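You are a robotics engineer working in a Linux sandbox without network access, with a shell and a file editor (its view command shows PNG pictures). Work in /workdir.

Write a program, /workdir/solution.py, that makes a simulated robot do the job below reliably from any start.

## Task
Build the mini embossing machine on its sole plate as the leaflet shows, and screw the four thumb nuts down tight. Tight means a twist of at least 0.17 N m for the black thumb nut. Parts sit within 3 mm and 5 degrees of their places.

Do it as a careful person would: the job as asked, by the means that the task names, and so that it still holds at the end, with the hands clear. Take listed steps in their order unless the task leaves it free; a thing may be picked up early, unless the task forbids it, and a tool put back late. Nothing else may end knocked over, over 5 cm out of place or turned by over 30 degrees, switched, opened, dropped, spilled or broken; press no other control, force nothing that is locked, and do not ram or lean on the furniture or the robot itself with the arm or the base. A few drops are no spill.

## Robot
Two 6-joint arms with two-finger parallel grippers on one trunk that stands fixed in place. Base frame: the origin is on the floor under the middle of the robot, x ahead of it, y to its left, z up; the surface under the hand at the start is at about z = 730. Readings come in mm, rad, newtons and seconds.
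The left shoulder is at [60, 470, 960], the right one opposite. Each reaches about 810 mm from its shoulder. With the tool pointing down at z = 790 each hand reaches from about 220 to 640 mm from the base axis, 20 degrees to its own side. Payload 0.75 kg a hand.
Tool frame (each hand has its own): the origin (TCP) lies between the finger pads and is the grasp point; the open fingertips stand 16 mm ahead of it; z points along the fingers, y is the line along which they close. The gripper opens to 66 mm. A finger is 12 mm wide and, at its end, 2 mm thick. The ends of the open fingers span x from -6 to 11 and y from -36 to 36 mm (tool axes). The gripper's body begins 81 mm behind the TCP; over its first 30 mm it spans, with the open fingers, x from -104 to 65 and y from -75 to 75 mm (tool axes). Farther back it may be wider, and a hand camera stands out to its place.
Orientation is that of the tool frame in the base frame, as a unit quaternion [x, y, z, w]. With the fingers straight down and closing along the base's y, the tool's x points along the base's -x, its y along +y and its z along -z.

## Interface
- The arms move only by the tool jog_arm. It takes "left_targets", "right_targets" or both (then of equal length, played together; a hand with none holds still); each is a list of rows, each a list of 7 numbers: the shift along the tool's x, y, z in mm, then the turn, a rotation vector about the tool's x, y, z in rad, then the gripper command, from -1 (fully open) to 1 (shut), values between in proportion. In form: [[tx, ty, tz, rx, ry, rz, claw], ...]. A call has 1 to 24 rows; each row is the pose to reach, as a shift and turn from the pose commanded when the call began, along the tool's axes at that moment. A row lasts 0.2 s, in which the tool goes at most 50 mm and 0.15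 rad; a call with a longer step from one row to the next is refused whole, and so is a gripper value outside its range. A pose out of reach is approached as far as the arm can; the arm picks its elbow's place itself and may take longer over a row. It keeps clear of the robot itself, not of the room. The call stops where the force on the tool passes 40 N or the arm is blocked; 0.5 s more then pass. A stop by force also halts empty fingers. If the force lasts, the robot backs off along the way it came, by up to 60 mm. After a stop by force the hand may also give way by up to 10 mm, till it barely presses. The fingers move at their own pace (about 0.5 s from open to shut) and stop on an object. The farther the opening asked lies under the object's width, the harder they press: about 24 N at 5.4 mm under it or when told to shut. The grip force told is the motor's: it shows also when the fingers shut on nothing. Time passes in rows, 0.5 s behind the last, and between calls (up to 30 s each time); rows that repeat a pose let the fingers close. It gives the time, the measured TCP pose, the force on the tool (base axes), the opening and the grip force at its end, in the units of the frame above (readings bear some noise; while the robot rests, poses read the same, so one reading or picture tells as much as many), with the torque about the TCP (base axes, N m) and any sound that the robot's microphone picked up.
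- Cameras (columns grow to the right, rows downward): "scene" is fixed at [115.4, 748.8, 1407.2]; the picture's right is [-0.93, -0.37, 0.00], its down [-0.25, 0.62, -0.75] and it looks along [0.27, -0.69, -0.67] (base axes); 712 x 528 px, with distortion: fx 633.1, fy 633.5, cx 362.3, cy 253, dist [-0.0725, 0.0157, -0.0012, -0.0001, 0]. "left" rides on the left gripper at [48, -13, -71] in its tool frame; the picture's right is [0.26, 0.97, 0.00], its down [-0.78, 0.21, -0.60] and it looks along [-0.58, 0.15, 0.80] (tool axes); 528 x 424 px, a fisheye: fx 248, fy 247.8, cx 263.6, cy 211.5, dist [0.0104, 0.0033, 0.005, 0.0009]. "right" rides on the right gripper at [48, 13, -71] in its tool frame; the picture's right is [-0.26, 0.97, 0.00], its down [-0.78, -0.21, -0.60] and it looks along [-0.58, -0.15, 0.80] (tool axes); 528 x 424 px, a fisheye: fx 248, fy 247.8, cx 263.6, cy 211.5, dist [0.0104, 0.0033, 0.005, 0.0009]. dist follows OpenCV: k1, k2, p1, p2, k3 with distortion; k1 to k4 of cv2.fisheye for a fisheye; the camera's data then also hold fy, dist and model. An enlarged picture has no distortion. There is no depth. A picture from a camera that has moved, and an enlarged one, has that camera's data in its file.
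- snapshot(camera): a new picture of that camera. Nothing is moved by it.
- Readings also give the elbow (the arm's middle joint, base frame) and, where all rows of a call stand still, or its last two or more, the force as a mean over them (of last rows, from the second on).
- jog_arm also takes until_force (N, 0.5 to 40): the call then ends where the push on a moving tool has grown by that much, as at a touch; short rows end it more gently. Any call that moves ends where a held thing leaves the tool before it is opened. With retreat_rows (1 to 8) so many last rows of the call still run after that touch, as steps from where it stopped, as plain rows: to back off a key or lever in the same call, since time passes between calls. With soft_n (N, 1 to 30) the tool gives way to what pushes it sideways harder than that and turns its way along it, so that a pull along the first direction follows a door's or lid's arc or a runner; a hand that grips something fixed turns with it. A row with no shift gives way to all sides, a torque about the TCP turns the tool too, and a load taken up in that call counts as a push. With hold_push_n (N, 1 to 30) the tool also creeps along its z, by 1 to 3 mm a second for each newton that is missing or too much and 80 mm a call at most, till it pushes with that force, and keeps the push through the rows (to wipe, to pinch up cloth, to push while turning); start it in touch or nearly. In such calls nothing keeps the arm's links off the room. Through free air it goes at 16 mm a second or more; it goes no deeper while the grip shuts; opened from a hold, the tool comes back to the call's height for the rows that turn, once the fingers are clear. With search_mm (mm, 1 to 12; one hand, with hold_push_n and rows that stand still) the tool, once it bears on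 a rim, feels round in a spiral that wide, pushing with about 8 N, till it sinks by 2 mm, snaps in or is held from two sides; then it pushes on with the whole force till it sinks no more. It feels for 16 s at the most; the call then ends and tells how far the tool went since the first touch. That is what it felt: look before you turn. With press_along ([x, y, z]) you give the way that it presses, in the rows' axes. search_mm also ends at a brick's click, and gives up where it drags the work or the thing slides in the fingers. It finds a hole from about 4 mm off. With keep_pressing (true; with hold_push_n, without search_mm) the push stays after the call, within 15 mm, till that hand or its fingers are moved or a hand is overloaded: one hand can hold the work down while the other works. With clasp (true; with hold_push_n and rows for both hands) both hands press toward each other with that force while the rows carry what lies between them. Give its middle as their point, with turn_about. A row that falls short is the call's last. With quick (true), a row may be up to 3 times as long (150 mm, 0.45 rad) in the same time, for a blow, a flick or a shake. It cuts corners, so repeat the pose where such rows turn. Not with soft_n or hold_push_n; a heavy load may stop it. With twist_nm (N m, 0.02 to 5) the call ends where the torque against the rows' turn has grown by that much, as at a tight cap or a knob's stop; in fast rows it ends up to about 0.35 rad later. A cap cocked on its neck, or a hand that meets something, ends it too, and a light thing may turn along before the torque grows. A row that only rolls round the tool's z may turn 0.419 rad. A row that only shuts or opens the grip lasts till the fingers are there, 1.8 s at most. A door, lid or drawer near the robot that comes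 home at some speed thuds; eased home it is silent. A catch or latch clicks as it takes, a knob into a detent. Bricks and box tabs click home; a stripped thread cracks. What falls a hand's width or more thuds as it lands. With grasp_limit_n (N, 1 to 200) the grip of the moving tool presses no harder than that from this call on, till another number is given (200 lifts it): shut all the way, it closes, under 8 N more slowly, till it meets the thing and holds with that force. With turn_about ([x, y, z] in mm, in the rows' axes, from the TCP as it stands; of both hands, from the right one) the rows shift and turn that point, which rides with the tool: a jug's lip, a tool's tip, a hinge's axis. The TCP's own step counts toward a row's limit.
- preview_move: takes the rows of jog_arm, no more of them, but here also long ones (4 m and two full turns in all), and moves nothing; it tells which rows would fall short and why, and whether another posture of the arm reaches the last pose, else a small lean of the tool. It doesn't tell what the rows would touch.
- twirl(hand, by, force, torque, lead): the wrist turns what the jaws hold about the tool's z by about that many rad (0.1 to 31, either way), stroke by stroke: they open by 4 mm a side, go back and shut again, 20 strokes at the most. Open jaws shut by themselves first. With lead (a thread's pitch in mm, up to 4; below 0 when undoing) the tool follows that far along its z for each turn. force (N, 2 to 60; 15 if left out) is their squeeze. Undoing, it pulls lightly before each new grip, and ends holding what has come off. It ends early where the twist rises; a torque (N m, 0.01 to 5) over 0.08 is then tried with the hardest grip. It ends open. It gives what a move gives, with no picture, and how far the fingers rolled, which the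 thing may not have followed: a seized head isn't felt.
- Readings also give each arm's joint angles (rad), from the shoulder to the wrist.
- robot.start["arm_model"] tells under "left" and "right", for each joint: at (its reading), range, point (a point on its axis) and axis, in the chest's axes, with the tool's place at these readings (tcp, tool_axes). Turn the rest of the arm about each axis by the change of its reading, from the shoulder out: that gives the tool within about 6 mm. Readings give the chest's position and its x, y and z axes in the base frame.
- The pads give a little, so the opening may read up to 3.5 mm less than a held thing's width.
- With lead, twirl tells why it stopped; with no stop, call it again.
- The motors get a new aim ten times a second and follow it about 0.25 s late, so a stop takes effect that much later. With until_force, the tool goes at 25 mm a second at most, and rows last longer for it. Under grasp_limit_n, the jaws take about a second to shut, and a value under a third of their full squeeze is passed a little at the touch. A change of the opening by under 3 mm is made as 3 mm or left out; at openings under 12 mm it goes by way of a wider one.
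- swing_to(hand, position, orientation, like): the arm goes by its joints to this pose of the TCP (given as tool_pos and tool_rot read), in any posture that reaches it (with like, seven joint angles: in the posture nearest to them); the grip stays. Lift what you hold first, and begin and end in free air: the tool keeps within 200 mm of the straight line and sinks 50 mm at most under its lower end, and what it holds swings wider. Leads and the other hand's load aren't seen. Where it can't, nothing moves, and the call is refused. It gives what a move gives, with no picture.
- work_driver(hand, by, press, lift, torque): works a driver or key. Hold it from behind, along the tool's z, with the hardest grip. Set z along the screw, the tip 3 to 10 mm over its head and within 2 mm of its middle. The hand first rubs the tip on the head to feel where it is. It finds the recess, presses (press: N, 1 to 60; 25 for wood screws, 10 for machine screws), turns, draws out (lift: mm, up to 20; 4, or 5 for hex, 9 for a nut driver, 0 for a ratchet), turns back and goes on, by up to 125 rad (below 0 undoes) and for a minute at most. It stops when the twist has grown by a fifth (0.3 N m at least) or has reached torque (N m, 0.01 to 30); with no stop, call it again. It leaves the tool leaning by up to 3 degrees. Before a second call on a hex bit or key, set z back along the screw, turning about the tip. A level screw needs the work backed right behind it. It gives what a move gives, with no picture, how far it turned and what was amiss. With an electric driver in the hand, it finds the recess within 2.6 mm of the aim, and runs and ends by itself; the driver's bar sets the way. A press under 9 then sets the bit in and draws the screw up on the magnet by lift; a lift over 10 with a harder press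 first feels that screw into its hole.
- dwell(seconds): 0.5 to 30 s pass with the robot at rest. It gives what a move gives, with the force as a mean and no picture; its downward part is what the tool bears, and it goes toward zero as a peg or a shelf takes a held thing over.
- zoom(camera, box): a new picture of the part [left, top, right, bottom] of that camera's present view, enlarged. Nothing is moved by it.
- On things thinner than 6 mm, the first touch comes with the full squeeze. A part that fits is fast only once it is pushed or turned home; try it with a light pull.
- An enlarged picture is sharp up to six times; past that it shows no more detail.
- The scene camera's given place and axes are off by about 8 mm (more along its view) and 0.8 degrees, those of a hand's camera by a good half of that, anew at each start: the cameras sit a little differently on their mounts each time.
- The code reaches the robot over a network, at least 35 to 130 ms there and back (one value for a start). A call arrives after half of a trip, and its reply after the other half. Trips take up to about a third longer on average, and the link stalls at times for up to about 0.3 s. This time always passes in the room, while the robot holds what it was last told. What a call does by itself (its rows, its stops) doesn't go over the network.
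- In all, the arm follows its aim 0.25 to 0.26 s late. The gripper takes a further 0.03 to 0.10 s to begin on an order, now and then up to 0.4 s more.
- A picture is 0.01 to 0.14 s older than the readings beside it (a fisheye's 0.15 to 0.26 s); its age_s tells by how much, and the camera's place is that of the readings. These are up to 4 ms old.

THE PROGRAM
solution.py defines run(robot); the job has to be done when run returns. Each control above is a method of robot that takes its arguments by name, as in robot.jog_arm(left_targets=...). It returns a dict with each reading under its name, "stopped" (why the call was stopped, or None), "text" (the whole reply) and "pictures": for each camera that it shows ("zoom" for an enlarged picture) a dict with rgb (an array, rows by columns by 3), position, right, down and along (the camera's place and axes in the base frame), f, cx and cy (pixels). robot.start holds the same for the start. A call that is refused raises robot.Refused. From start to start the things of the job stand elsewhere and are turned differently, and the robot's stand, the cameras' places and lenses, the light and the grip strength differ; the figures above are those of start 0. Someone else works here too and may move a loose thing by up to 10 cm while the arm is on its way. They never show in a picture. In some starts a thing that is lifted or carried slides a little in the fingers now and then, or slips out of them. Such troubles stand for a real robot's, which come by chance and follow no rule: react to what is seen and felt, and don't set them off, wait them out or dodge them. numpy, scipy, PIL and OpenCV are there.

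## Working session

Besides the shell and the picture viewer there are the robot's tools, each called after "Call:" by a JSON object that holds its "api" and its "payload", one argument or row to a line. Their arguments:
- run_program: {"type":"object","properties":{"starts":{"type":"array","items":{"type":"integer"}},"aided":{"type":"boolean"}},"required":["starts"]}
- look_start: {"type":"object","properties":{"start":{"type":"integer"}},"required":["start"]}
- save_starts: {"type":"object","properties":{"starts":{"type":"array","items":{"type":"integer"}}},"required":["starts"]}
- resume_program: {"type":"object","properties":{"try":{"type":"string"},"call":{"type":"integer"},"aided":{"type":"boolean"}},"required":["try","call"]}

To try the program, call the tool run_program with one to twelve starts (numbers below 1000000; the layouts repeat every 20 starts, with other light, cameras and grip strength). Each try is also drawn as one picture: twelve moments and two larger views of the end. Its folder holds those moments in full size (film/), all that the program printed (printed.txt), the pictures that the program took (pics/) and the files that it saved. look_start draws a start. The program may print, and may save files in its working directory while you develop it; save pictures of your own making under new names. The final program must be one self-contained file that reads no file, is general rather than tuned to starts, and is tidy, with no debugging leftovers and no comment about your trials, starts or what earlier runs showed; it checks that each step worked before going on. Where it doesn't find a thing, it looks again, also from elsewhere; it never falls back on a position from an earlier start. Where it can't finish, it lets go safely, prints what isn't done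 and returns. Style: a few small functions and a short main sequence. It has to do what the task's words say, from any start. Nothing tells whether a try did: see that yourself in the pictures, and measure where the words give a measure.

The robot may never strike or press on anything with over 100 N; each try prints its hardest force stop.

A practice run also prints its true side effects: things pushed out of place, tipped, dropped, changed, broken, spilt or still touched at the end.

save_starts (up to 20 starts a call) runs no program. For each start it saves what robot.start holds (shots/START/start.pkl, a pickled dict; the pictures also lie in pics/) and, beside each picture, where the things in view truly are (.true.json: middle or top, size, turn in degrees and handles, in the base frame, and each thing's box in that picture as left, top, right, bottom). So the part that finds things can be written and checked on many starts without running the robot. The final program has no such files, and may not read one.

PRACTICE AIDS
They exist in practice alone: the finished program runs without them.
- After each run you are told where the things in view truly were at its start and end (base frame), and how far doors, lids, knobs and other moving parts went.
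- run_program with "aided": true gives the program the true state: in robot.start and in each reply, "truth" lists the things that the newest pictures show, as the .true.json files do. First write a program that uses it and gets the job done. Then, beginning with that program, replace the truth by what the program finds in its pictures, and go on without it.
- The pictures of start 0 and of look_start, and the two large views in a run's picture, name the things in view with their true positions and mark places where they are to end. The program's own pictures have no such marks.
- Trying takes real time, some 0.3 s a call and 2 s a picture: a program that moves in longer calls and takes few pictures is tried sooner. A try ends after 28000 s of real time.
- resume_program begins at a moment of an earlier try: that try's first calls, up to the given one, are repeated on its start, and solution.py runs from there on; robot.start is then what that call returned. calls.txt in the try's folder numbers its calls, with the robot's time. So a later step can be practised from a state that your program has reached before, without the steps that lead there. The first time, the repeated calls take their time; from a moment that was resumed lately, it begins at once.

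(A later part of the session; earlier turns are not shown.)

View /workdir/tmp/m.png

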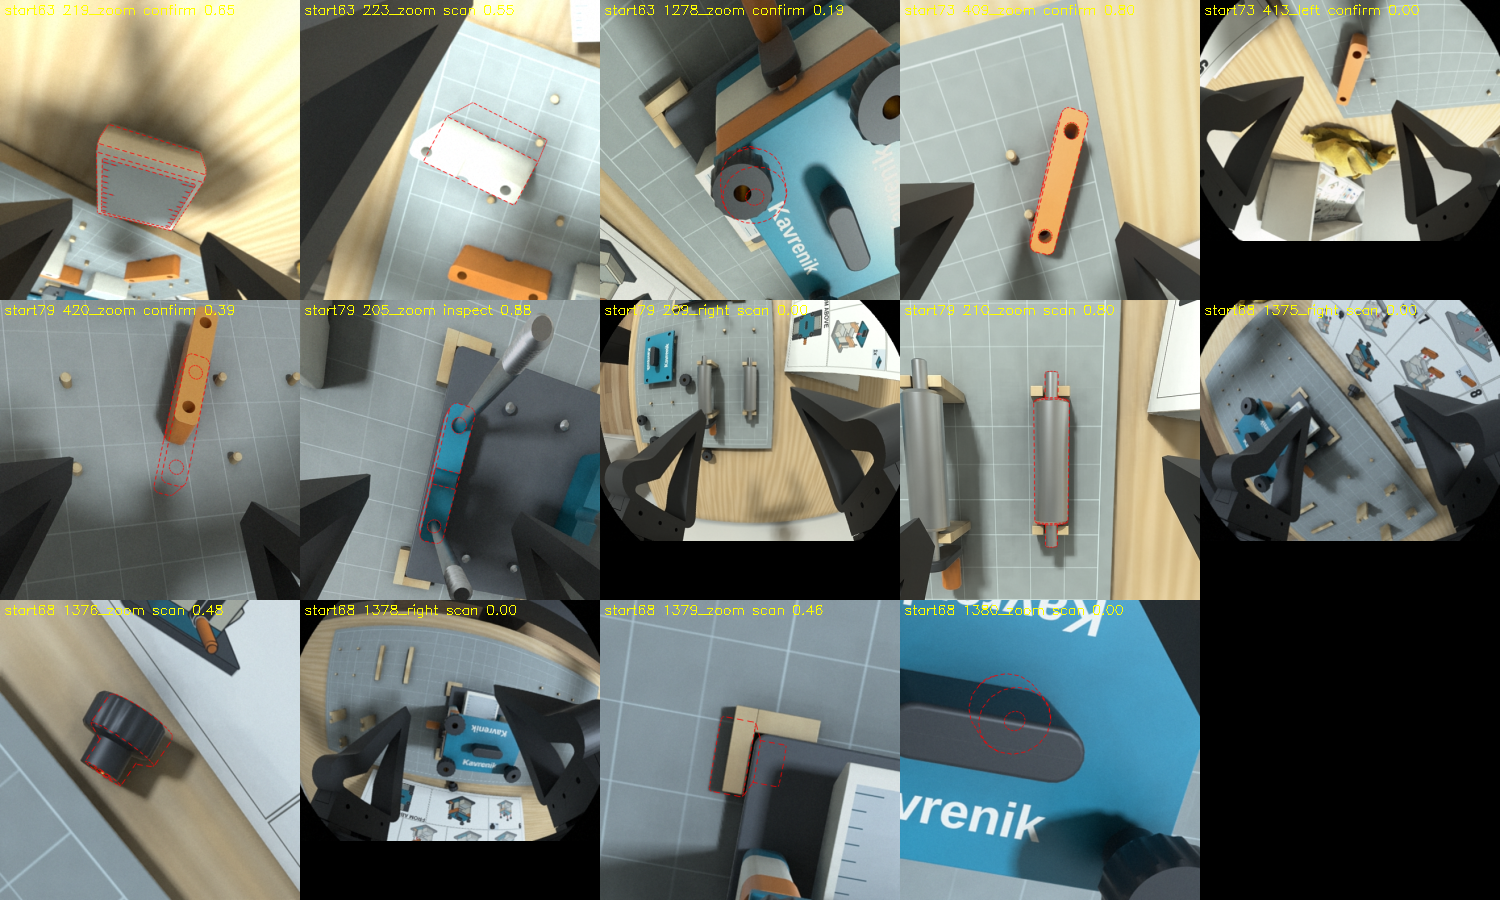

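```bash
cd /workdir; wc -l src/*.py; cat src/a_geometry.py src/b_shapes.py
```

```text
   77 src/a_geometry.py
  166 src/b_shapes.py
  146 src/c_pictures.py
  268 src/d_arm.py
   56 src/e_finding.py
  177 src/f_fitting.py
  140 src/g_bench.py
  231 src/h_planning.py
  304 src/i_moves.py
   13 src/j_main.py
 1578 total
"""Builds the mini embossing machine with two soft arms and their hand cameras.

Lengths are in mm. The world frame has its origin on the mat, under the middle of the sole plate,
and its axes along the mat's grid. Each arm calibrates itself against that grid. Parts are found
by fitting their edges to pictures, and every move of a part is planned from a set of grasps.
"""
import collections
import functools
import itertools
import types

import cv2
import numpy as np
from numpy.linalg import inv, norm
from scipy.optimize import least_squares
from scipy.spatial import ConvexHull, KDTree
from scipy.spatial.transform import Rotation

X, Y, Z = np.eye(3)


class Trouble(Exception):
    """A step did not work."""


# ---------------------------------------------------------------- geometry

def pose(shift=(0, 0, 0), turn=(0, 0, 0)):
    """4 x 4 poses from shifts and rotation vectors; both may be stacks."""
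    shift, turn = np.broadcast_arrays(np.asarray(shift, float), np.asarray(turn, float))
    out = np.zeros(shift.shape[:-1] + (4, 4))
    out[..., :3, :3] = Rotation.from_rotvec(turn.reshape(-1, 3).copy()).as_matrix().reshape(turn.shape + (3,))
    out[..., :3, 3], out[..., 3, 3] = shift, 1
    return out


def spin(axis, degrees):
    return pose(turn=np.radians(degrees)[..., None] * axis)


def vector(poses):
    """Shift and rotation vector of poses, as six numbers each."""
    turn = Rotation.from_matrix(poses[..., :3, :3].reshape(-1, 3, 3)).as_rotvec()
    return np.concatenate([poses[..., :3, 3], turn.reshape(poses.shape[:-2] + (3,))], -1)


def apply(poses, points):
    return points @ poses[..., :3, :3].swapaxes(-1, -2) + (poses[..., None, :3, 3] if poses.ndim > 2 else poses[:3, 3])


def combos(*stacks):
    """All products of one pose from each stack."""
    out = np.eye(4)[None]
    for stack in stacks:
        out = (out[:, None] @ np.reshape(stack, (-1, 4, 4))).reshape(-1, 4, 4)
    return out


def unit(v):
    return v / (norm(v, axis=-1, keepdims=True) + 1e-12)


def lattice(*axes):
    return np.array(list(itertools.product(*axes)), float)


def gap(a, b):
    """Distance (mm) and angle (degrees) between poses."""
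    step = vector(inv(a) @ b)
    return norm(step[..., :3], axis=-1), np.degrees(norm(step[..., 3:], axis=-1))


def line(start, end):
    """Closely spaced poses on the straight way between two poses."""
    step = vector(inv(start) @ end)
    steps = np.linspace(0, step, int(max(norm(step[:3]) / 2, norm(step[3:]) / .01)) + 2)[1:]
    return start @ pose(steps[:, :3], steps[:, 3:])


# ---------------------------------------------------------------- the parts

def ring(radius, count=24):
    angles = (np.arange(count) + .5) * 2 * np.pi / count
    return radius * np.c_[np.cos(angles), np.sin(angles)]


def rounded(length, width, radius):
    corners = ring(radius, 16)
    return corners + np.sign(corners) * [length / 2 - radius, width / 2 - radius]


def prism(outline, low, high, axis=2):
    return np.vstack([np.insert(np.asarray(outline, float), axis, end, axis=1) for end in (low, high)])


def circle(radius, centre, normal):
    points = np.insert(ring(radius, 16), 2, 0, axis=1) + centre
    return np.vstack([points, points[:1]]), normal


class Shape:
    """Convex solids, with outlines and thin dark ticks on their faces, cut into short edges that a picture can show."""

    def __init__(self, solids, marks=(), ticks=()):
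        self.corners, self.planes, pieces, skin = np.vstack(solids), [], [], []
        for points in solids:
            hull = ConvexHull(points)
            normals = hull.equations[:, :3]
            self.planes.append(np.unique(hull.equations.round(3), axis=0))
            for face, corners in enumerate(hull.simplices):
                a, b, c = points[corners]
                shares = lattice(*(np.linspace(0, 1, int(norm(end - a) / 2.5) + 2) for end in (b, c)))
                skin.append(a + shares[shares.sum(1) < 1.001] @ [b - a, c - a])
                for k, other in enumerate(hull.neighbors[face]):
                    if other > face and normals[face] @ normals[other] < .9995:
                        pieces += self.cut(*points[np.delete(corners, k)], normals[face], normals[other])
        for points, normal in marks:
                pieces += self.cut(a, b, normal, normal)
        self.thin = np.arange(len(pieces) + len(ticks)) >= len(pieces)
        pieces += [(middle, 4 * Y, Z, Z) for middle in ticks]
        self.middle = (self.corners.min(0) + self.corners.max(0)) / 2
        self.middles, self.steps, self.side_a, self.side_b = np.array(pieces).transpose(1, 0, 2)
        fold = (self.side_a * self.side_b).sum(1)
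        self.drawn = fold > .9999
        self.sharp = (fold < .8) | self.drawn
        skin = np.vstack([self.corners, self.middles, *skin])
        self.skin = skin[np.unique(np.round(skin / 4), axis=0, return_index=True)[1]]

    @staticmethod
    def cut(a, b, side_a, side_b):
        count = int(norm(b - a) / 4) + 1
        return [(a + (b - a) * (k + .5) / count, (b - a) / count, side_a, side_b) for k in range(count)]

    def hides(self, eye, points, grow=-.3):
        """Which points the shape, grown by so much, hides from the eye."""
        hidden = np.zeros(len(points), bool)
        for planes in self.planes:
            slope = (points - eye) @ planes[:, :3].T + 1e-9
            share = (grow - planes[:, 3] - planes[:, :3] @ eye) / slope
            hidden |= np.where(slope < 0, share, 0).max(1) < np.where(slope > 0, share, 1).min(1).clip(max=1)
        return hidden

    def edges(self, eye):
        """Indices of the edge pieces that show from the eye."""
        sight = self.middles - eye
        a, b = (self.side_a * sight).sum(1) < 0, (self.side_b * sight).sum(1) < 0
        index = np.nonzero((a != b) | (self.sharp & a))[0]
        return index[~self.hides(eye, self.middles[index])]


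TIP = np.array([2, 0, 16])
GRID = 25
BOARD = np.array([[-185, -370], [135, 370]])
TABLE = -17
ROD_TOP = 110
RODS = lattice((-28, 28), (-46, 46), (0,))
BRACKETS = [lattice(sx * np.array(xs), sy * np.array(ys), (0, 7)) for sx in (-1, 1) for sy in (-1, 1)
            for xs, ys in (((73.5, 80.5), (36.5, 63.5)), ((53.5, 80.5), (56.5, 63.5)))]
PLATE = Shape([prism(rounded(146, 112, 6), 0, 10), *BRACKETS, *(prism(ring(3, 12), 10, ROD_TOP) + rod for rod in RODS),
               *(prism(ring(3, 12), 10, 17) + pin for pin in lattice((-48, 48), (-18, 18), (0,)))])


def ground(points):
    """The height of the mat or the table under points."""
    return np.where(((points[..., :2] > BOARD[0]) & (points[..., :2] < BOARD[1])).all(-1), 0., TABLE)


def on_plate(point):
    return (abs(point[:2]) < (73, 56)).all()


def pinches(axis, width, spots, depth=5, toll=0):
    """Grasps that close along an axis of the part, at these spots, from all round: tool poses, widths and tolls."""
    facing = spin(Z, -90) if axis[0] else spin(X, 90) if axis[2] else np.eye(4)
    tools = combos(pose(spots), facing, spin(Y, np.arange(0, 360, 7.5)), spin(Z, np.array([0, 180])), pose(depth * Z - TIP))
    return tools, np.full(len(tools), width), np.full(len(tools), toll)


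class Kind:
    """A kind of part: its shape and colour, the turns that leave it the same, the ways it can lie, and its grasps.
    On its way down into the machine it first meets something at the rim's height. It may be let go at the lifts
    over its seat. Twins are poses that look much alike, and a round part has an axis."""

    def __reduce__(self): return [k for k, v in globals().items() if v is self and k.isupper()][0]  # DEV

    def __init__(self, name, count, shape, colour, same, lying, grasps, rim=ROD_TOP, lifts=(0, 3, 6), holder=None, twins=(), axis=0 * Z):
        self.name, self.count, self.shape, self.colour, self.same = name, count, shape, colour, same
        self.tips, self.rim, self.lifts, self.twins, self.axis = colour not in ('steel', 'black'), rim, lifts, twins, axis
        turns = np.array([spin(axis, degrees) for axis, degrees in lying])
        self.rests = pose(-apply(turns, shape.corners)[..., 2].min(1)[:, None] * Z
                          - apply(turns, shape.middle[None])[:, 0] * [1, 1, 0]) @ turns
        self.found_in = self.rests if holder is None else np.vstack([[pose(holder * Z)], self.rests])
        self.grasps, self.widths, self.tolls = map(np.concatenate, zip(*grasps))


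def block(name, height, grooves):
    marks = [circle(4, (x, 0, z), Z if z else -Z) for x in (-28, 28) for z in (0, height)]
    for z in grooves:
        up, angles = (Z if z else -Z), np.linspace(0, np.pi, 7)[:, None]
        arc = 4.5 * (np.cos(angles) * X - np.sin(angles) * up) + z * Z
        marks += [(arc + 7 * side, side) for side in (Y, -Y)] + [(end + 7 * np.array([Y, -Y]), up) for end in arc[[0, -1]]]
    along, flips = (-26, -13, 0, 13, 26), [np.eye(4), pose(height * Z, np.pi * X)]
    return Kind(f'{name} bearing block', 2, Shape([prism(rounded(76.2, 14.2, 4), 0, height)], marks), name,
                combos(HALF_TURN, flips[:len(grooves)]),
                [(X, 0), (X, 90), (Y, 90), (X, 180)][:5 - len(grooves)],
                [pinches(Y, 14, lattice(along, (0,), sorted({6, height / 2, height - 6, height - 11}))),
                 pinches(Y, 14, lattice((-32, 0, 32), (0,), (3, height - 3)), 3, toll=1),
                 pinches(Z, height, lattice((-16, 16, -32, 32), (0,), (height / 2,)), 3),
                 pinches(Z, height, lattice((-16, 16, -33, 33), (-4, 4), (height / 2,)), 2, toll=1)],
                lifts=(0, 6, 12, 20, 30, 42, 56, 70), twins=flips)


HALF_TURN = spin(Z, np.array([0, 180]))
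ROLLER = np.vstack([prism(ring(11), -37, 37, 1), prism(ring(10), -38, 38, 1)]), prism(ring(4.1, 12), -53.8, 53.8, 1)
CRANK = (prism(np.vstack([ring(7.6, 16), ring(7.6, 16) - [0, 36.5]]), -62.3, -56.5, 1),
         prism(ring(6.5, 12) - [0, 36.5], -86, -62.3, 1))
ROLLER_GRASPS = pinches(X, 22, lattice((0,), (-12, 0, 12), (0,)), 7)
TEAL, CREAM, ORANGE = block('teal', 20, [20]), block('cream', 42, [0, 42]), block('orange', 24, [0])
PLAIN = Kind('plain roller', 1, Shape(ROLLER), 'steel', combos(HALF_TURN, spin(Y, np.arange(0, 360, 10))), [(X, 0)],
             [ROLLER_GRASPS], rim=41, holder=21.8, axis=Y)
CRANKED = Kind('roller with crank', 1, Shape(ROLLER + CRANK), 'steel', np.eye(4)[None], [(Y, 83), (Y, -83)],
               [(spin(Y, roll) @ ROLLER_GRASPS[0], *ROLLER_GRASPS[1:]) for roll in range(-90, 90, 10)], rim=83, holder=50)
BED_SHAPE = Shape([prism([(-28, 0), (20, 0), (28, 23), (28, 27.2), (25.2, 30), (-28, 30)], -29, 29, 1)],
                  [(lattice((-25.5, 22.5), (-26, 26), (30,))[[0, 1, 3, 2, 0]], Z)],
                  [*lattice(np.arange(-23.1, 21, 4.8), (-24, 24), (30,)), *lattice((-3.9, 20.1), (-20, 20), (30,))])
BED = Kind('feed bed', 2, BED_SHAPE, 'cream', np.eye(4)[None], [(X, 0), (X, 180), (X, 90), (X, -90), (Y, -90)],
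           [pinches(Y, 58, lattice((-15, 0, 15), (0,), (9, 16, 23))), pinches(X, 56, lattice((0,), (-14, 0, 14), (26,)), 2),
            pinches(Z, 30, lattice((-15, 0, 12), (-15, 0, 15), (15,)))],
           rim=17, lifts=(0, 3, 6, 8, 10), twins=combos(spin(Z, np.arange(0, 360, 90)), pose(np.outer((-1, 2), X))))
HOOD_SHAPE = Shape([prism(lattice((-38, 38), (-53, 53)), 0, 6), prism(rounded(12, 38, 4), 6, 24)],
                   [circle(3.9, rod + 6 * Z, Z) for rod in RODS])
HOOD = Kind('hood', 1, HOOD_SHAPE, 'teal', HALF_TURN, [(X, 0)], [pinches(X, 12, lattice((0,), (-9, 0, 9), (15, 18)))], holder=8.2)
NUT_SHAPE = Shape([prism(ring(6.6, 16), 0, 9),
                   np.vstack([prism(ring(11.7, 16), 10.5, 20.3), prism(ring(11.4, 16), 21, 21), prism(ring(6.6, 16), 8, 8)])],
                  [circle(3.3, (0, 0, 21), Z), circle(3.3, (0, 0, 0), -Z)])
NUT = Kind('thumb nut', 4, NUT_SHAPE, 'black', spin(Z, np.arange(0, 360, 15)), [(X, 0), (X, 180), (X, 90), (X, 62)],
           [pinches(Y, 23, [[0, 0, 15.5]]), pinches(Y, 23, [[0, 0, 15.5]], 2, toll=.5), pinches(Y, 13, [[0, 0, 3.5]], 2, toll=.5)],
           lifts=(7,), axis=Z)
KINDS = HOOD, TEAL, ORANGE, NUT, CRANKED, PLAIN, BED, CREAM
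LEAFLET = ((TEAL, pose([(0, 46, 10), (0, -46, 10)])), (PLAIN, pose([(0, 0, 30)])), (BED, combos(HALF_TURN, pose((41, 0, 10)))),
           (CREAM, pose([(0, 46, 30), (0, -46, 30)])), (CRANKED, pose([(0, 0, 72)])), (ORANGE, pose([(0, 46, 72), (0, -46, 72)])),
           (HOOD, pose([(0, 0, 96)])), (NUT, pose(RODS[2:] + 102 * Z)), (NUT, pose(RODS[:2] + 102 * Z)))
```

```bash
cd /workdir; cat src/g_bench.py src/h_planning.py
```

```text
# ---------------------------------------------------------------- what stands where

CLEAR, SURE, LIKELY = .76, .69, .52
VIEWS = (-90, 90), (60, 110), (50, 330), (-100, 340)
MORE_VIEWS = (-20, 220), (-20, 440), (-170, 220), (0, 0), (110, 220), (-180, 30), (-150, 480), (80, 480), (-20, 580)
FARTHEST = 190
BOARD_RIM = Shape([prism(lattice(*BOARD.T), -1, 0)]).middles


class Part:
    def __init__(self, kind, place, share=1.):
        self.kind, self.place, self.share, self.stopping = kind, place, share, False
        self.middle, self.skin = apply(place, kind.shape.middle), apply(place, kind.shape.skin)
        self.cells = set(map(tuple, np.round(self.skin[:, :2] / 5)))

    def overlaps(self, other):
        return len(self.cells & other.cells) > .4 * min(len(self.cells), len(other.cells))


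def cradle(part):
    """Points on the wooden cradle of a roller or the hood, where it lies in one."""
    height, along, points = part.place[2, 3], part.place[:3, 1], np.zeros((0, 3))
    if part.kind.colour == 'steel' and height > 18:
        points = lattice(range(-18, 19, 4), (-47, -42, -37, 37, 42, 47), np.arange(height + 6, 0, -5))
    elif part.kind is HOOD and height > 5:
        points = lattice(range(-36, 37, 4), (-36, -32, -28, 28, 32, 36), (4, 8))
    return points @ [np.cross(along, Z), along, Z] + part.place[:3, 3] * [1, 1, 0]


def find_pegs(plan):
    """Points on the small wooden pegs that stand on the mat."""
    wood = (plan.colours['wood'] > .5) & plan.seen
    _, _, stats, centres = cv2.connectedComponentsWithStats(wood.astype(np.uint8))
    spots = np.insert(centres[(stats[:, cv2.CC_STAT_AREA] > 3) & (stats[:, 2:4].max(1) < 10)] * plan.step + plan.corner, 2, 0, axis=1)
    spots += (plan.eye - spots) * 5 / plan.eye[2]
    spots = spots[(ground(spots + 6) == 0) & (ground(spots - 6) == 0) & (norm(spots - plan.eye, axis=1) < 1.35 * plan.eye[2])]
    return (spots[:, None] * [1, 1, 0] + prism(ring(3, 6), 3, 7)).reshape(-1, 3)


class Bench:
    """The arms, the loose parts, the parts that are built in, and what else is in the way."""

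    def __init__(self, robot):
        self.arms = Arm(robot, 'left'), Arm(robot, 'right')
        self.sightings, self.built, self.pegs, self.cradles = [], [], np.zeros((0, 3)), np.zeros((0, 3))
        self.lost_at, self.searched, self.attempt = np.zeros(2), set(), None

    def use(self, arm):
        """Makes room for an arm."""
        self.arms[arm is self.arms[0]].park()
        return arm

    def note_mishap(self):
        """Makes the posture of the last attempt less welcome, and a new search worth while."""
        if self.attempt:
            arm, tool = self.attempt
            arm.mishaps.append(arm.solve(tool))
        self.searched, self.attempt = set(), None

    def obstacles(self, without=None):
        parts = [part.skin for part in self.loose + self.built if part is not without]
        return np.vstack([PLATE.skin, BOARD_RIM, self.pegs, self.cradles, *parts]).astype(np.float32)

    def close_up(self, arm, point, span=150):
        """An enlarged picture that knows what the machine hides in it."""
        picture = arm.zoom(point, span)
        if norm(point[:2]) < 180:
            picture.blockers += [(PLATE, np.eye(4)), *((part.kind.shape, part.place) for part in self.built)]
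        return picture

    @property
    def loose(self):
        """The best sightings that go together. The roller with the crank comes first, as it holds the plain one's shape."""
        ranked, parts = sorted(self.sightings, key=lambda part: -part.share), []
        for part in [part for part in ranked if part.kind is CRANKED][:1] + ranked:
            if sum(other.kind is part.kind for other in parts + self.built) < part.kind.count and not any(map(part.overlaps, parts)):
                parts.append(part)
        return parts

    def forget(self, part):
        self.sightings = [other for other in self.sightings if not other.overlaps(part)]
        self.lost_at = part.middle[:2]

    def missing(self, kind, share=SURE):
        return kind.count - sum(part.kind is kind and part.share > share for part in self.loose + self.built)

    def doubts(self, kind):
        """Sightings of a kind that a second look may bear out."""
        parts = [part for part in self.loose if part.share > SURE]
        known = len(parts)
        for part in sorted(self.sightings, key=lambda part: -part.share):
            if part.kind is kind and not any(map(part.overlaps, parts)):
                parts.append(part)
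        return parts[known:known + 3]

    def scan(self, spot, kinds=KINDS, unlike=False):
        """Looks down on a spot and notes the pegs and the parts of these kinds around it."""
        arm = self.use(self.arms[int(spot[1] < 0)])
        if not arm.view([*spot, 0], 270, unlike=[arm.joints] * unlike):
            return
        picture = arm.look()
        plan = Plan(picture, np.array([*spot, 0]), 190, 1.6)
        self.pegs = np.vstack([self.pegs, find_pegs(plan)])
        for kind in kinds:
            tried = [part for part in self.loose if part.share > CLEAR and part.kind is not PLAIN]
            if not self.missing(kind, CLEAR):
                continue
            guesses = [Part(kind, place) for score, place in plan.guesses(kind, 5) if score > .44]
            for guess in [part for part in self.doubts(kind) if norm(part.middle[:2] - spot) < 60] + guesses:
                if not on_plate(guess.middle) and guess.middle[0] < FARTHEST and not any(map(guess.overlaps, tried)):
                    match = identify(self.close_up(arm, guess.middle, 90 if kind is NUT else 170), kind, guess.middle)
                    tried.append(guess)
                    if match.share > LIKELY:
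                        self.sightings.append(Part(kind, match.place, match.share))

    def search(self, kind):
        """Looks round for the missing parts of a kind, from where one was last lost outward."""
        spots = sorted(((x, sign * y) for x, y in VIEWS + MORE_VIEWS for sign in (1, -1)), key=lambda spot: norm(spot - self.lost_at))
        for spot in [self.lost_at] * self.lost_at.any().item() + [part.middle[:2] for part in self.doubts(kind)] + spots:
            if self.missing(kind):
                self.scan(spot, [kind], unlike=True)
        self.searched.add(kind)

    def find(self, kind):
        """The loose parts of a kind. Where a search has not found them all, it makes do with those that it has."""
        for _ in range(2):
            if kind not in self.searched or not any(part.kind is kind for part in self.loose):
                self.search(kind)
        return [part for part in self.loose if part.kind is kind]

    def survey(self):
        for arm, sign in zip(self.arms, (1, -1)):
            calibrate(self.use(arm))
            for x, y in VIEWS:
                self.scan((x, sign * y))
        for kind in KINDS:
            self.search(kind)
        self.cradles = np.vstack([cradle(part) for part in self.loose])


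# ---------------------------------------------------------------- planning

EXTRA_MOVE = 4
FIRST_TURN = 60
STROKE_OPENING = 38
PAD = TIP - 5 * Z
MISHAP_RANGE = np.array([.2, .3, .4, .6, .4, .6])
SKEWS = np.vstack([0 * Z, *(sign * angle * np.eye(3) for sign in (-1, 1) for angle in (9, 18, 27, 38, 50))])
Hold = collections.namedtuple('Hold', 'tool opening place seat')


def clearance(tool, opening, points):
    """How far the hand is from the nearest of the points; below zero where it meets them."""
    local = apply(inv(tool).astype(np.float32), points)
    x, y, back = abs(local[:, 0] - TIP[0]), abs(local[:, 1]) - opening / 2, TIP[2] - local[:, 2]
    fingers = np.max([-back, x - np.minimum(4.5 + .35 * back, 29), .115 * back - y, y - np.minimum(2 + .49 * back, 28.5)], 0)
    body = local[back > 65]
    return min(fingers.min(initial=99), np.maximum(HAND_BOXES[:, :1] - body, body - HAND_BOXES[:, 1:]).max(2).min(initial=99))


@functools.cache
def usable_grasps(kind):
    """The grasps in which only the pads touch the part, their widths, and a toll for being off its middle."""
    skin, pads = kind.shape.skin.astype(np.float32), apply(kind.grasps, PAD[None])[:, 0]
    good = np.array([clearance(grasp, min(width + 8, OPEN), skin) > 2.5 for grasp, width in zip(kind.grasps, kind.widths)])
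    tolls = (norm(pads - kind.shape.middle * (kind is not CRANKED), axis=1) / 40) ** 2 + kind.tolls
    return kind.grasps[good], kind.widths[good], tolls[good]


def awkwardness(arm, ways, leeway=0):
    """What it costs an arm to take its tool through a few poses, for many such ways at once.
    Postures in which something went wrong before cost more."""
    joints, slack = arm.solve(ways), arm.slack(ways).min(0) + .03 * leeway
    smooth = abs(np.diff(joints, axis=0)).max((0, -1)) < 1.2
    toll = sum(3 * np.exp(-(((joints[0] - mishap) / MISHAP_RANGE) ** 2).sum(-1)) for mishap in arm.mishaps)
    return np.where(smooth & (slack > 0), .15 / (slack.clip(0) + .05) + toll, np.inf)


def bites(tool, width, skin):
    """Whether both pads find a part as they shut."""
    local = apply(inv(tool), skin)
    across = local[(abs(local[:, 0] - TIP[0]) < 5) & (local[:, 2] < TIP[2] - 3), 1]
    return len(across) > 0 and np.ptp(across) > width - 1


class Placement:
    """A place for a part, as poses that all do, with what each grasp costs each arm in each of them.
    The ways are further poses that the part must be able to take. Obstacles are checked only on demand.
    Where the poses are askew to a part, it is the pads' middle that stays where it would be on that part."""

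    def __init__(self, arms, ways, grasps, obstacles, spares, toll=0, askew_to=None, seats=None, leeway=0):
        self.poses, (self.grasps, self.widths, _), self.spares, self.seats = ways[0], grasps, spares, seats
        self.askew_to, self.leeway = askew_to, leeway
        self.obstacles = obstacles[norm(obstacles[:, :2] - self.poses[:, :2, 3].mean(0), axis=1) < 280]
        self.backdrop = max(162, self.poses[0, 0, 3] + 50)
        unskewed = self.poses if askew_to is None else np.resize(askew_to.place @ askew_to.kind.same, self.poses.shape)
        self.shifts = (unskewed - self.poses)[:, :3] @ (self.grasps @ np.r_[PAD, 1]).T
        heights = (self.poses[:, None, 2:3] @ self.grasps)[:, :, 0]
        n, g = np.nonzero(heights[..., 2] < .05 + .1 * leeway)
        lowest = (heights[n, g, :3] @ hand_corners(self.widths.min()).T).min(1) + heights[n, g, 3] + self.shifts[n, 2, g]
        n, g = (index[lowest + leeway > ground(self.poses[:, :3, 3]).min()] for index in (n, g))
        posture = 3 * (1 + heights[n, g, 2]) + .5 * (-heights[n, g, 0]).clip(0) + np.broadcast_to(toll, len(self.poses))[n]
        tools = np.array(ways)[:, n] @ self.grasps[g]
        tools[..., :3, 3] += self.shifts[n, :, g]
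        self.costs = np.full((len(arms), len(self.grasps), len(self.poses)), np.inf, np.float32)
        self.costs[:, g, n] = [awkwardness(arm, tools, leeway) + posture for arm in arms]
        self.best, self.holds = self.costs.min(2), {}

    def room(self, tool, opening):
        corners = apply(tool, hand_corners(opening))
        room = min(1 + 1.5 * (corners[:, 2] - ground(corners)).min(), (self.backdrop + .3 * corners[:, 2] - corners[:, 0]).min(), 9)
        if room + self.leeway > 1:
            room = min(room, clearance(tool, opening, self.obstacles[self.obstacles[:, 2] > corners[:, 2].min() - 9]))
        return room + self.leeway

    def hold(self, arm, g):
        """An arm's best hold with a grasp, now with the obstacles taken into its cost."""
        while np.isfinite(self.best[arm, g]) and (g, n := self.costs[arm, g].argmin()) not in self.holds:
            place = pose(self.shifts[n, :, g]) @ self.poses[n]
            tool = place @ self.grasps[g]
            room, opening = max(((self.room(tool, opening), opening) for opening in np.minimum(self.widths[g] + self.spares, OPEN)),
                                key=lambda entry: entry[0])
            works = room > 1 and (self.askew_to is None or bites(tool, self.widths[g], self.askew_to.skin))
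            self.costs[:, g, n] += 8 / (room + 1) - .8 if works else np.inf
            self.holds[g, n] = Hold(tool, opening, place, None if self.seats is None else self.seats[n])
            self.best[:, g] = self.costs[:, g].min(1)
        return self.holds.get((g, self.costs[arm, g].argmin()))


def entry_height(kind):
    """The height from which a part goes straight down to its seat."""
    return ROD_TOP + 12 + 11 * (kind.colour == 'steel')


def rise_of(part):
    """How far a part has to go straight up to be free."""
    return max(entry_height(part.kind) - part.place[2, 3], 10) if on_plate(part.middle) else 50


def lying(arms, part, grasps, obstacles, skewed=False, leeway=0):
    """Where a part lies. Fingers that come at a skew turn it as they shut, most readily about an upright axis."""
    kind, skews = part.kind, SKEWS if skewed else SKEWS[:1]
    poses = combos(part.place, pose(turn=np.radians(skews)), kind.same)
    toll = np.repeat(norm(skews, axis=1) / 5 - abs(skews @ part.place[2, :3]) / 10, len(kind.same))
    return Placement(arms, [poses, pose(rise_of(part) * Z) @ poses], grasps, np.vstack([obstacles, part.skin], dtype=np.float32),
                     np.array([10, 18, 28, 42][:4 if skewed else 2]), toll, part if skewed else None, leeway=leeway)


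def seated(arms, kind, seats, grasps, obstacles, leeway=0):
    """Seats in the machine. Where the hand can't go all the way, the part may be let go a little higher."""
    lifts = np.array([lift for lift in kind.lifts if lift == kind.lifts[0] or seats[0][2, 3] + lift < ROD_TOP - 10])
    poses = combos(pose(np.outer(lifts, Z)), seats, kind.same)
    ways = [poses, pose((entry_height(kind) - poses[:, 2, 3:]) * Z) @ poses]
    if kind is NUT:
        ways += [poses @ spin(Z, -FIRST_TURN * share) for share in (.5, 1)]
    toll = np.repeat((lifts - lifts[0]) / kind.lifts[-1] * 6, len(poses) // len(lifts))
    seats = combos([np.eye(4)] * len(lifts), seats, kind.same)
    return Placement(arms, ways, grasps, obstacles, np.array([6]), toll, seats=seats, leeway=leeway)


def stopovers(arms, kind, grasps, obstacles):
    """Free places on the mat in front of the plate, where a part can be set down and taken anew."""
    tree, spots = KDTree(obstacles[obstacles[:, 2] > 1, :2]), lattice(range(-145, -115, 7), range(-140, 141, 10), (0,))
    room, found = tree.query(spots[:, :2])[0].clip(max=60) - abs(spots[:, 1]) / 10, []
    for _ in range(2):
        spot = spots[room.argmax()]
        room[norm(spots - spot, axis=1) < 50] = -np.inf
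        for rest, yaw in itertools.product(kind.rests, range(0, 360, 30)):
            poses = pose(spot, np.radians(yaw) * Z) @ rest @ kind.same
            skin = apply(poses[0], kind.shape.skin)
            if tree.query(skin[:, :2])[0].min() > 10 and not any(gap(poses, other.poses[0])[0].min() + gap(poses, other.poses[0])[1].min() < 1 for other in found):
                found.append(Placement(arms, [poses, pose(50 * Z) @ poses], grasps, obstacles, np.array([14]), 2 * (skin[:, 2].max() > 60)))
    return found


def route(start, goal, stops, tolls):
    """The cheapest way from one placement to another, by two stops at most: its cost, and its first arm, grasp and placement."""
    places = [goal, *stops]
    for _ in range(1000):
        costs, known = np.array([place.best for place in places]) + tolls, sum(len(place.holds) for place in [start, *places])
        onward = [np.r_[0, np.full(len(stops), np.inf)]]
        for _ in range(2):
            arriving = (costs + onward[-1][:, None, None]).min(0)
            onward.append(np.r_[0, (costs[1:] + arriving).min((1, 2)) + EXTRA_MOVE])
        here, leaving, legs = start, start.best + tolls, []
        for rest in onward[::-1]:
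            totals = (leaving + costs + rest[:, None, None]).reshape(len(places), -1)
            k = totals.min(1).argmin()
            options = [divmod(index, len(tolls)) for index in np.argsort(totals[k])[:25] if np.isfinite(totals[k, index])]
            if not options:
                return np.inf, None, None, None
            legs.append((totals[k].min(), *options[0], places[k]))
            for option in options:
                if places[k].hold(*option) and np.isfinite(places[k].best[option]):
                    here.hold(*option)
            here, leaving = places[k], costs[k]
            if here is goal:
                break
        if known == sum(len(place.holds) for place in [start, *places]):
            return legs[0]
    return np.inf, None, None, None


def plan_pick(bench, part, seats):
    """The arm, hold, grasp and width with which to take a part toward a seat, and whether it goes there directly; or None.
    It tries the direct way first, then stopovers, then skewed pinches, and last of all less room for the hand."""
    kind, obstacles, grasps = part.kind, bench.obstacles(without=part), usable_grasps(part.kind)
    arms, stops = bench.arms, []
    for tries, enough in enumerate((2 * EXTRA_MOVE, 5 * EXTRA_MOVE, 8 * EXTRA_MOVE, np.inf)):
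        leeway = 1.5 * (tries == 3)
        if tries in (0, 3):
            goal = seated(arms, kind, seats, grasps, obstacles, leeway / 2)
        if tries == 1:
            stops = stopovers(arms, kind, grasps, obstacles)
        else:
            start = lying(arms, part, grasps, obstacles, tries > 1 and kind.tips, leeway)
        cost, arm, g, place = route(start, goal, stops, grasps[2])
        if cost < enough:
            break
    bench.dev = cost, place and place.hold(arm, g), place and grasps[1][g]  # DEV
    return place and (bench.arms[arm], start.hold(arm, g), grasps[0][g], grasps[1][g], place is goal)


def plan_put(bench, arm, kind, held, seats, direct):
    """The hold in which to let go of a part that the hand has in this pose: at a seat, at a stopover, or None."""
    obstacles, index = bench.obstacles(), bench.arms.index(arm)
    grasps = inv(held)[None], np.array([arm.width + .5]), np.array([5.])
    goal = seated(bench.arms, kind, seats, grasps, obstacles, leeway=1)
    hold = goal.hold(index, 0)
    if goal.best[index, 0] < (4 if direct else 1) * EXTRA_MOVE:
        return hold
    grasps = tuple(map(np.concatenate, zip(grasps, usable_grasps(kind))))
    hand = types.SimpleNamespace(best=np.full((2, len(grasps[0])), np.inf), holds={}, hold=lambda *_: None)
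    hand.best[index, 0] = 0
    place = route(hand, seated(bench.arms, kind, seats, grasps, obstacles), stopovers(bench.arms, kind, grasps, obstacles), grasps[2])[3]
    return place and place.hold(index, 0)


def way_in(arm, hold, obstacles):
    """The clearest way into a hold: a pose over it where the hand can open wide, and the pose straight below that
    from which the hand goes along its fingers."""
    def merit(back):
        near = hold.tool @ pose(-back * Z)
        way = np.vstack([line(hold.tool, near)[::3], pose(np.outer(range(0, 100, 8), Z)) @ near])
        return arm.slack(way[:-6]).min() > 0, min(3, *(clearance(tool, hold.opening, obstacles) for tool in way))
    obstacles = obstacles[norm(obstacles[:, :2] - hold.tool[:2, 3], axis=1) < 280]
    near = hold.tool @ pose(-max((10, 20, 0, 35, 50), key=merit) * Z)
    above = [arm.raised(near, by) for by in range(40, 160, 10)]
    return next((tool for tool in above if clearance(tool, OPEN, obstacles) > 8), above[-1]), near


def plan_stroke(bench, seat):
    """The arm that turns a nut farthest in one stroke, with little lean, and its poses along that stroke."""
    grasps, widths, tolls = (values[usable_grasps(NUT)[1] > 20] for values in usable_grasps(NUT))
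    obstacles = bench.obstacles()
    obstacles = obstacles[(obstacles[:, 2] > 99) & (norm(obstacles[:, :2] - seat[:2, 3], axis=1) > 14)]
    turns, options = seat @ spin(Z, -np.arange(0, 360, 5)), []
    for grasp, toll in zip(grasps[grasps[:, 2, 2] < -.55], tolls[grasps[:, 2, 2] < -.55]):
        tools = turns @ grasp
        for arm in bench.arms:
            good = np.isfinite(awkwardness(arm, np.array([tools, np.roll(tools, -1, 0), pose(30 * Z) @ tools]))) & (arm.slack(tools) > .04)
            good[good] = [clearance(tool, STROKE_OPENING, obstacles) > 3 for tool in tools[good]]
            runs = np.array([np.r_[np.roll(good, -first)[:42], False].argmin() for first in range(72)])
            first = np.where(runs == runs.max(), np.roll(arm.slack(tools), -runs.max() // 2), -9).argmax()
            options.append((runs.max() * (1 - .1 * toll) * (-grasp[2, 2]) ** .7, arm, np.roll(tools, -first, 0)[:runs.max()]))
    merit, arm, tools = max(options, key=lambda option: option[0])
    if merit < 4:
        raise Trouble('no arm can turn the nut')
    return arm, tools
```

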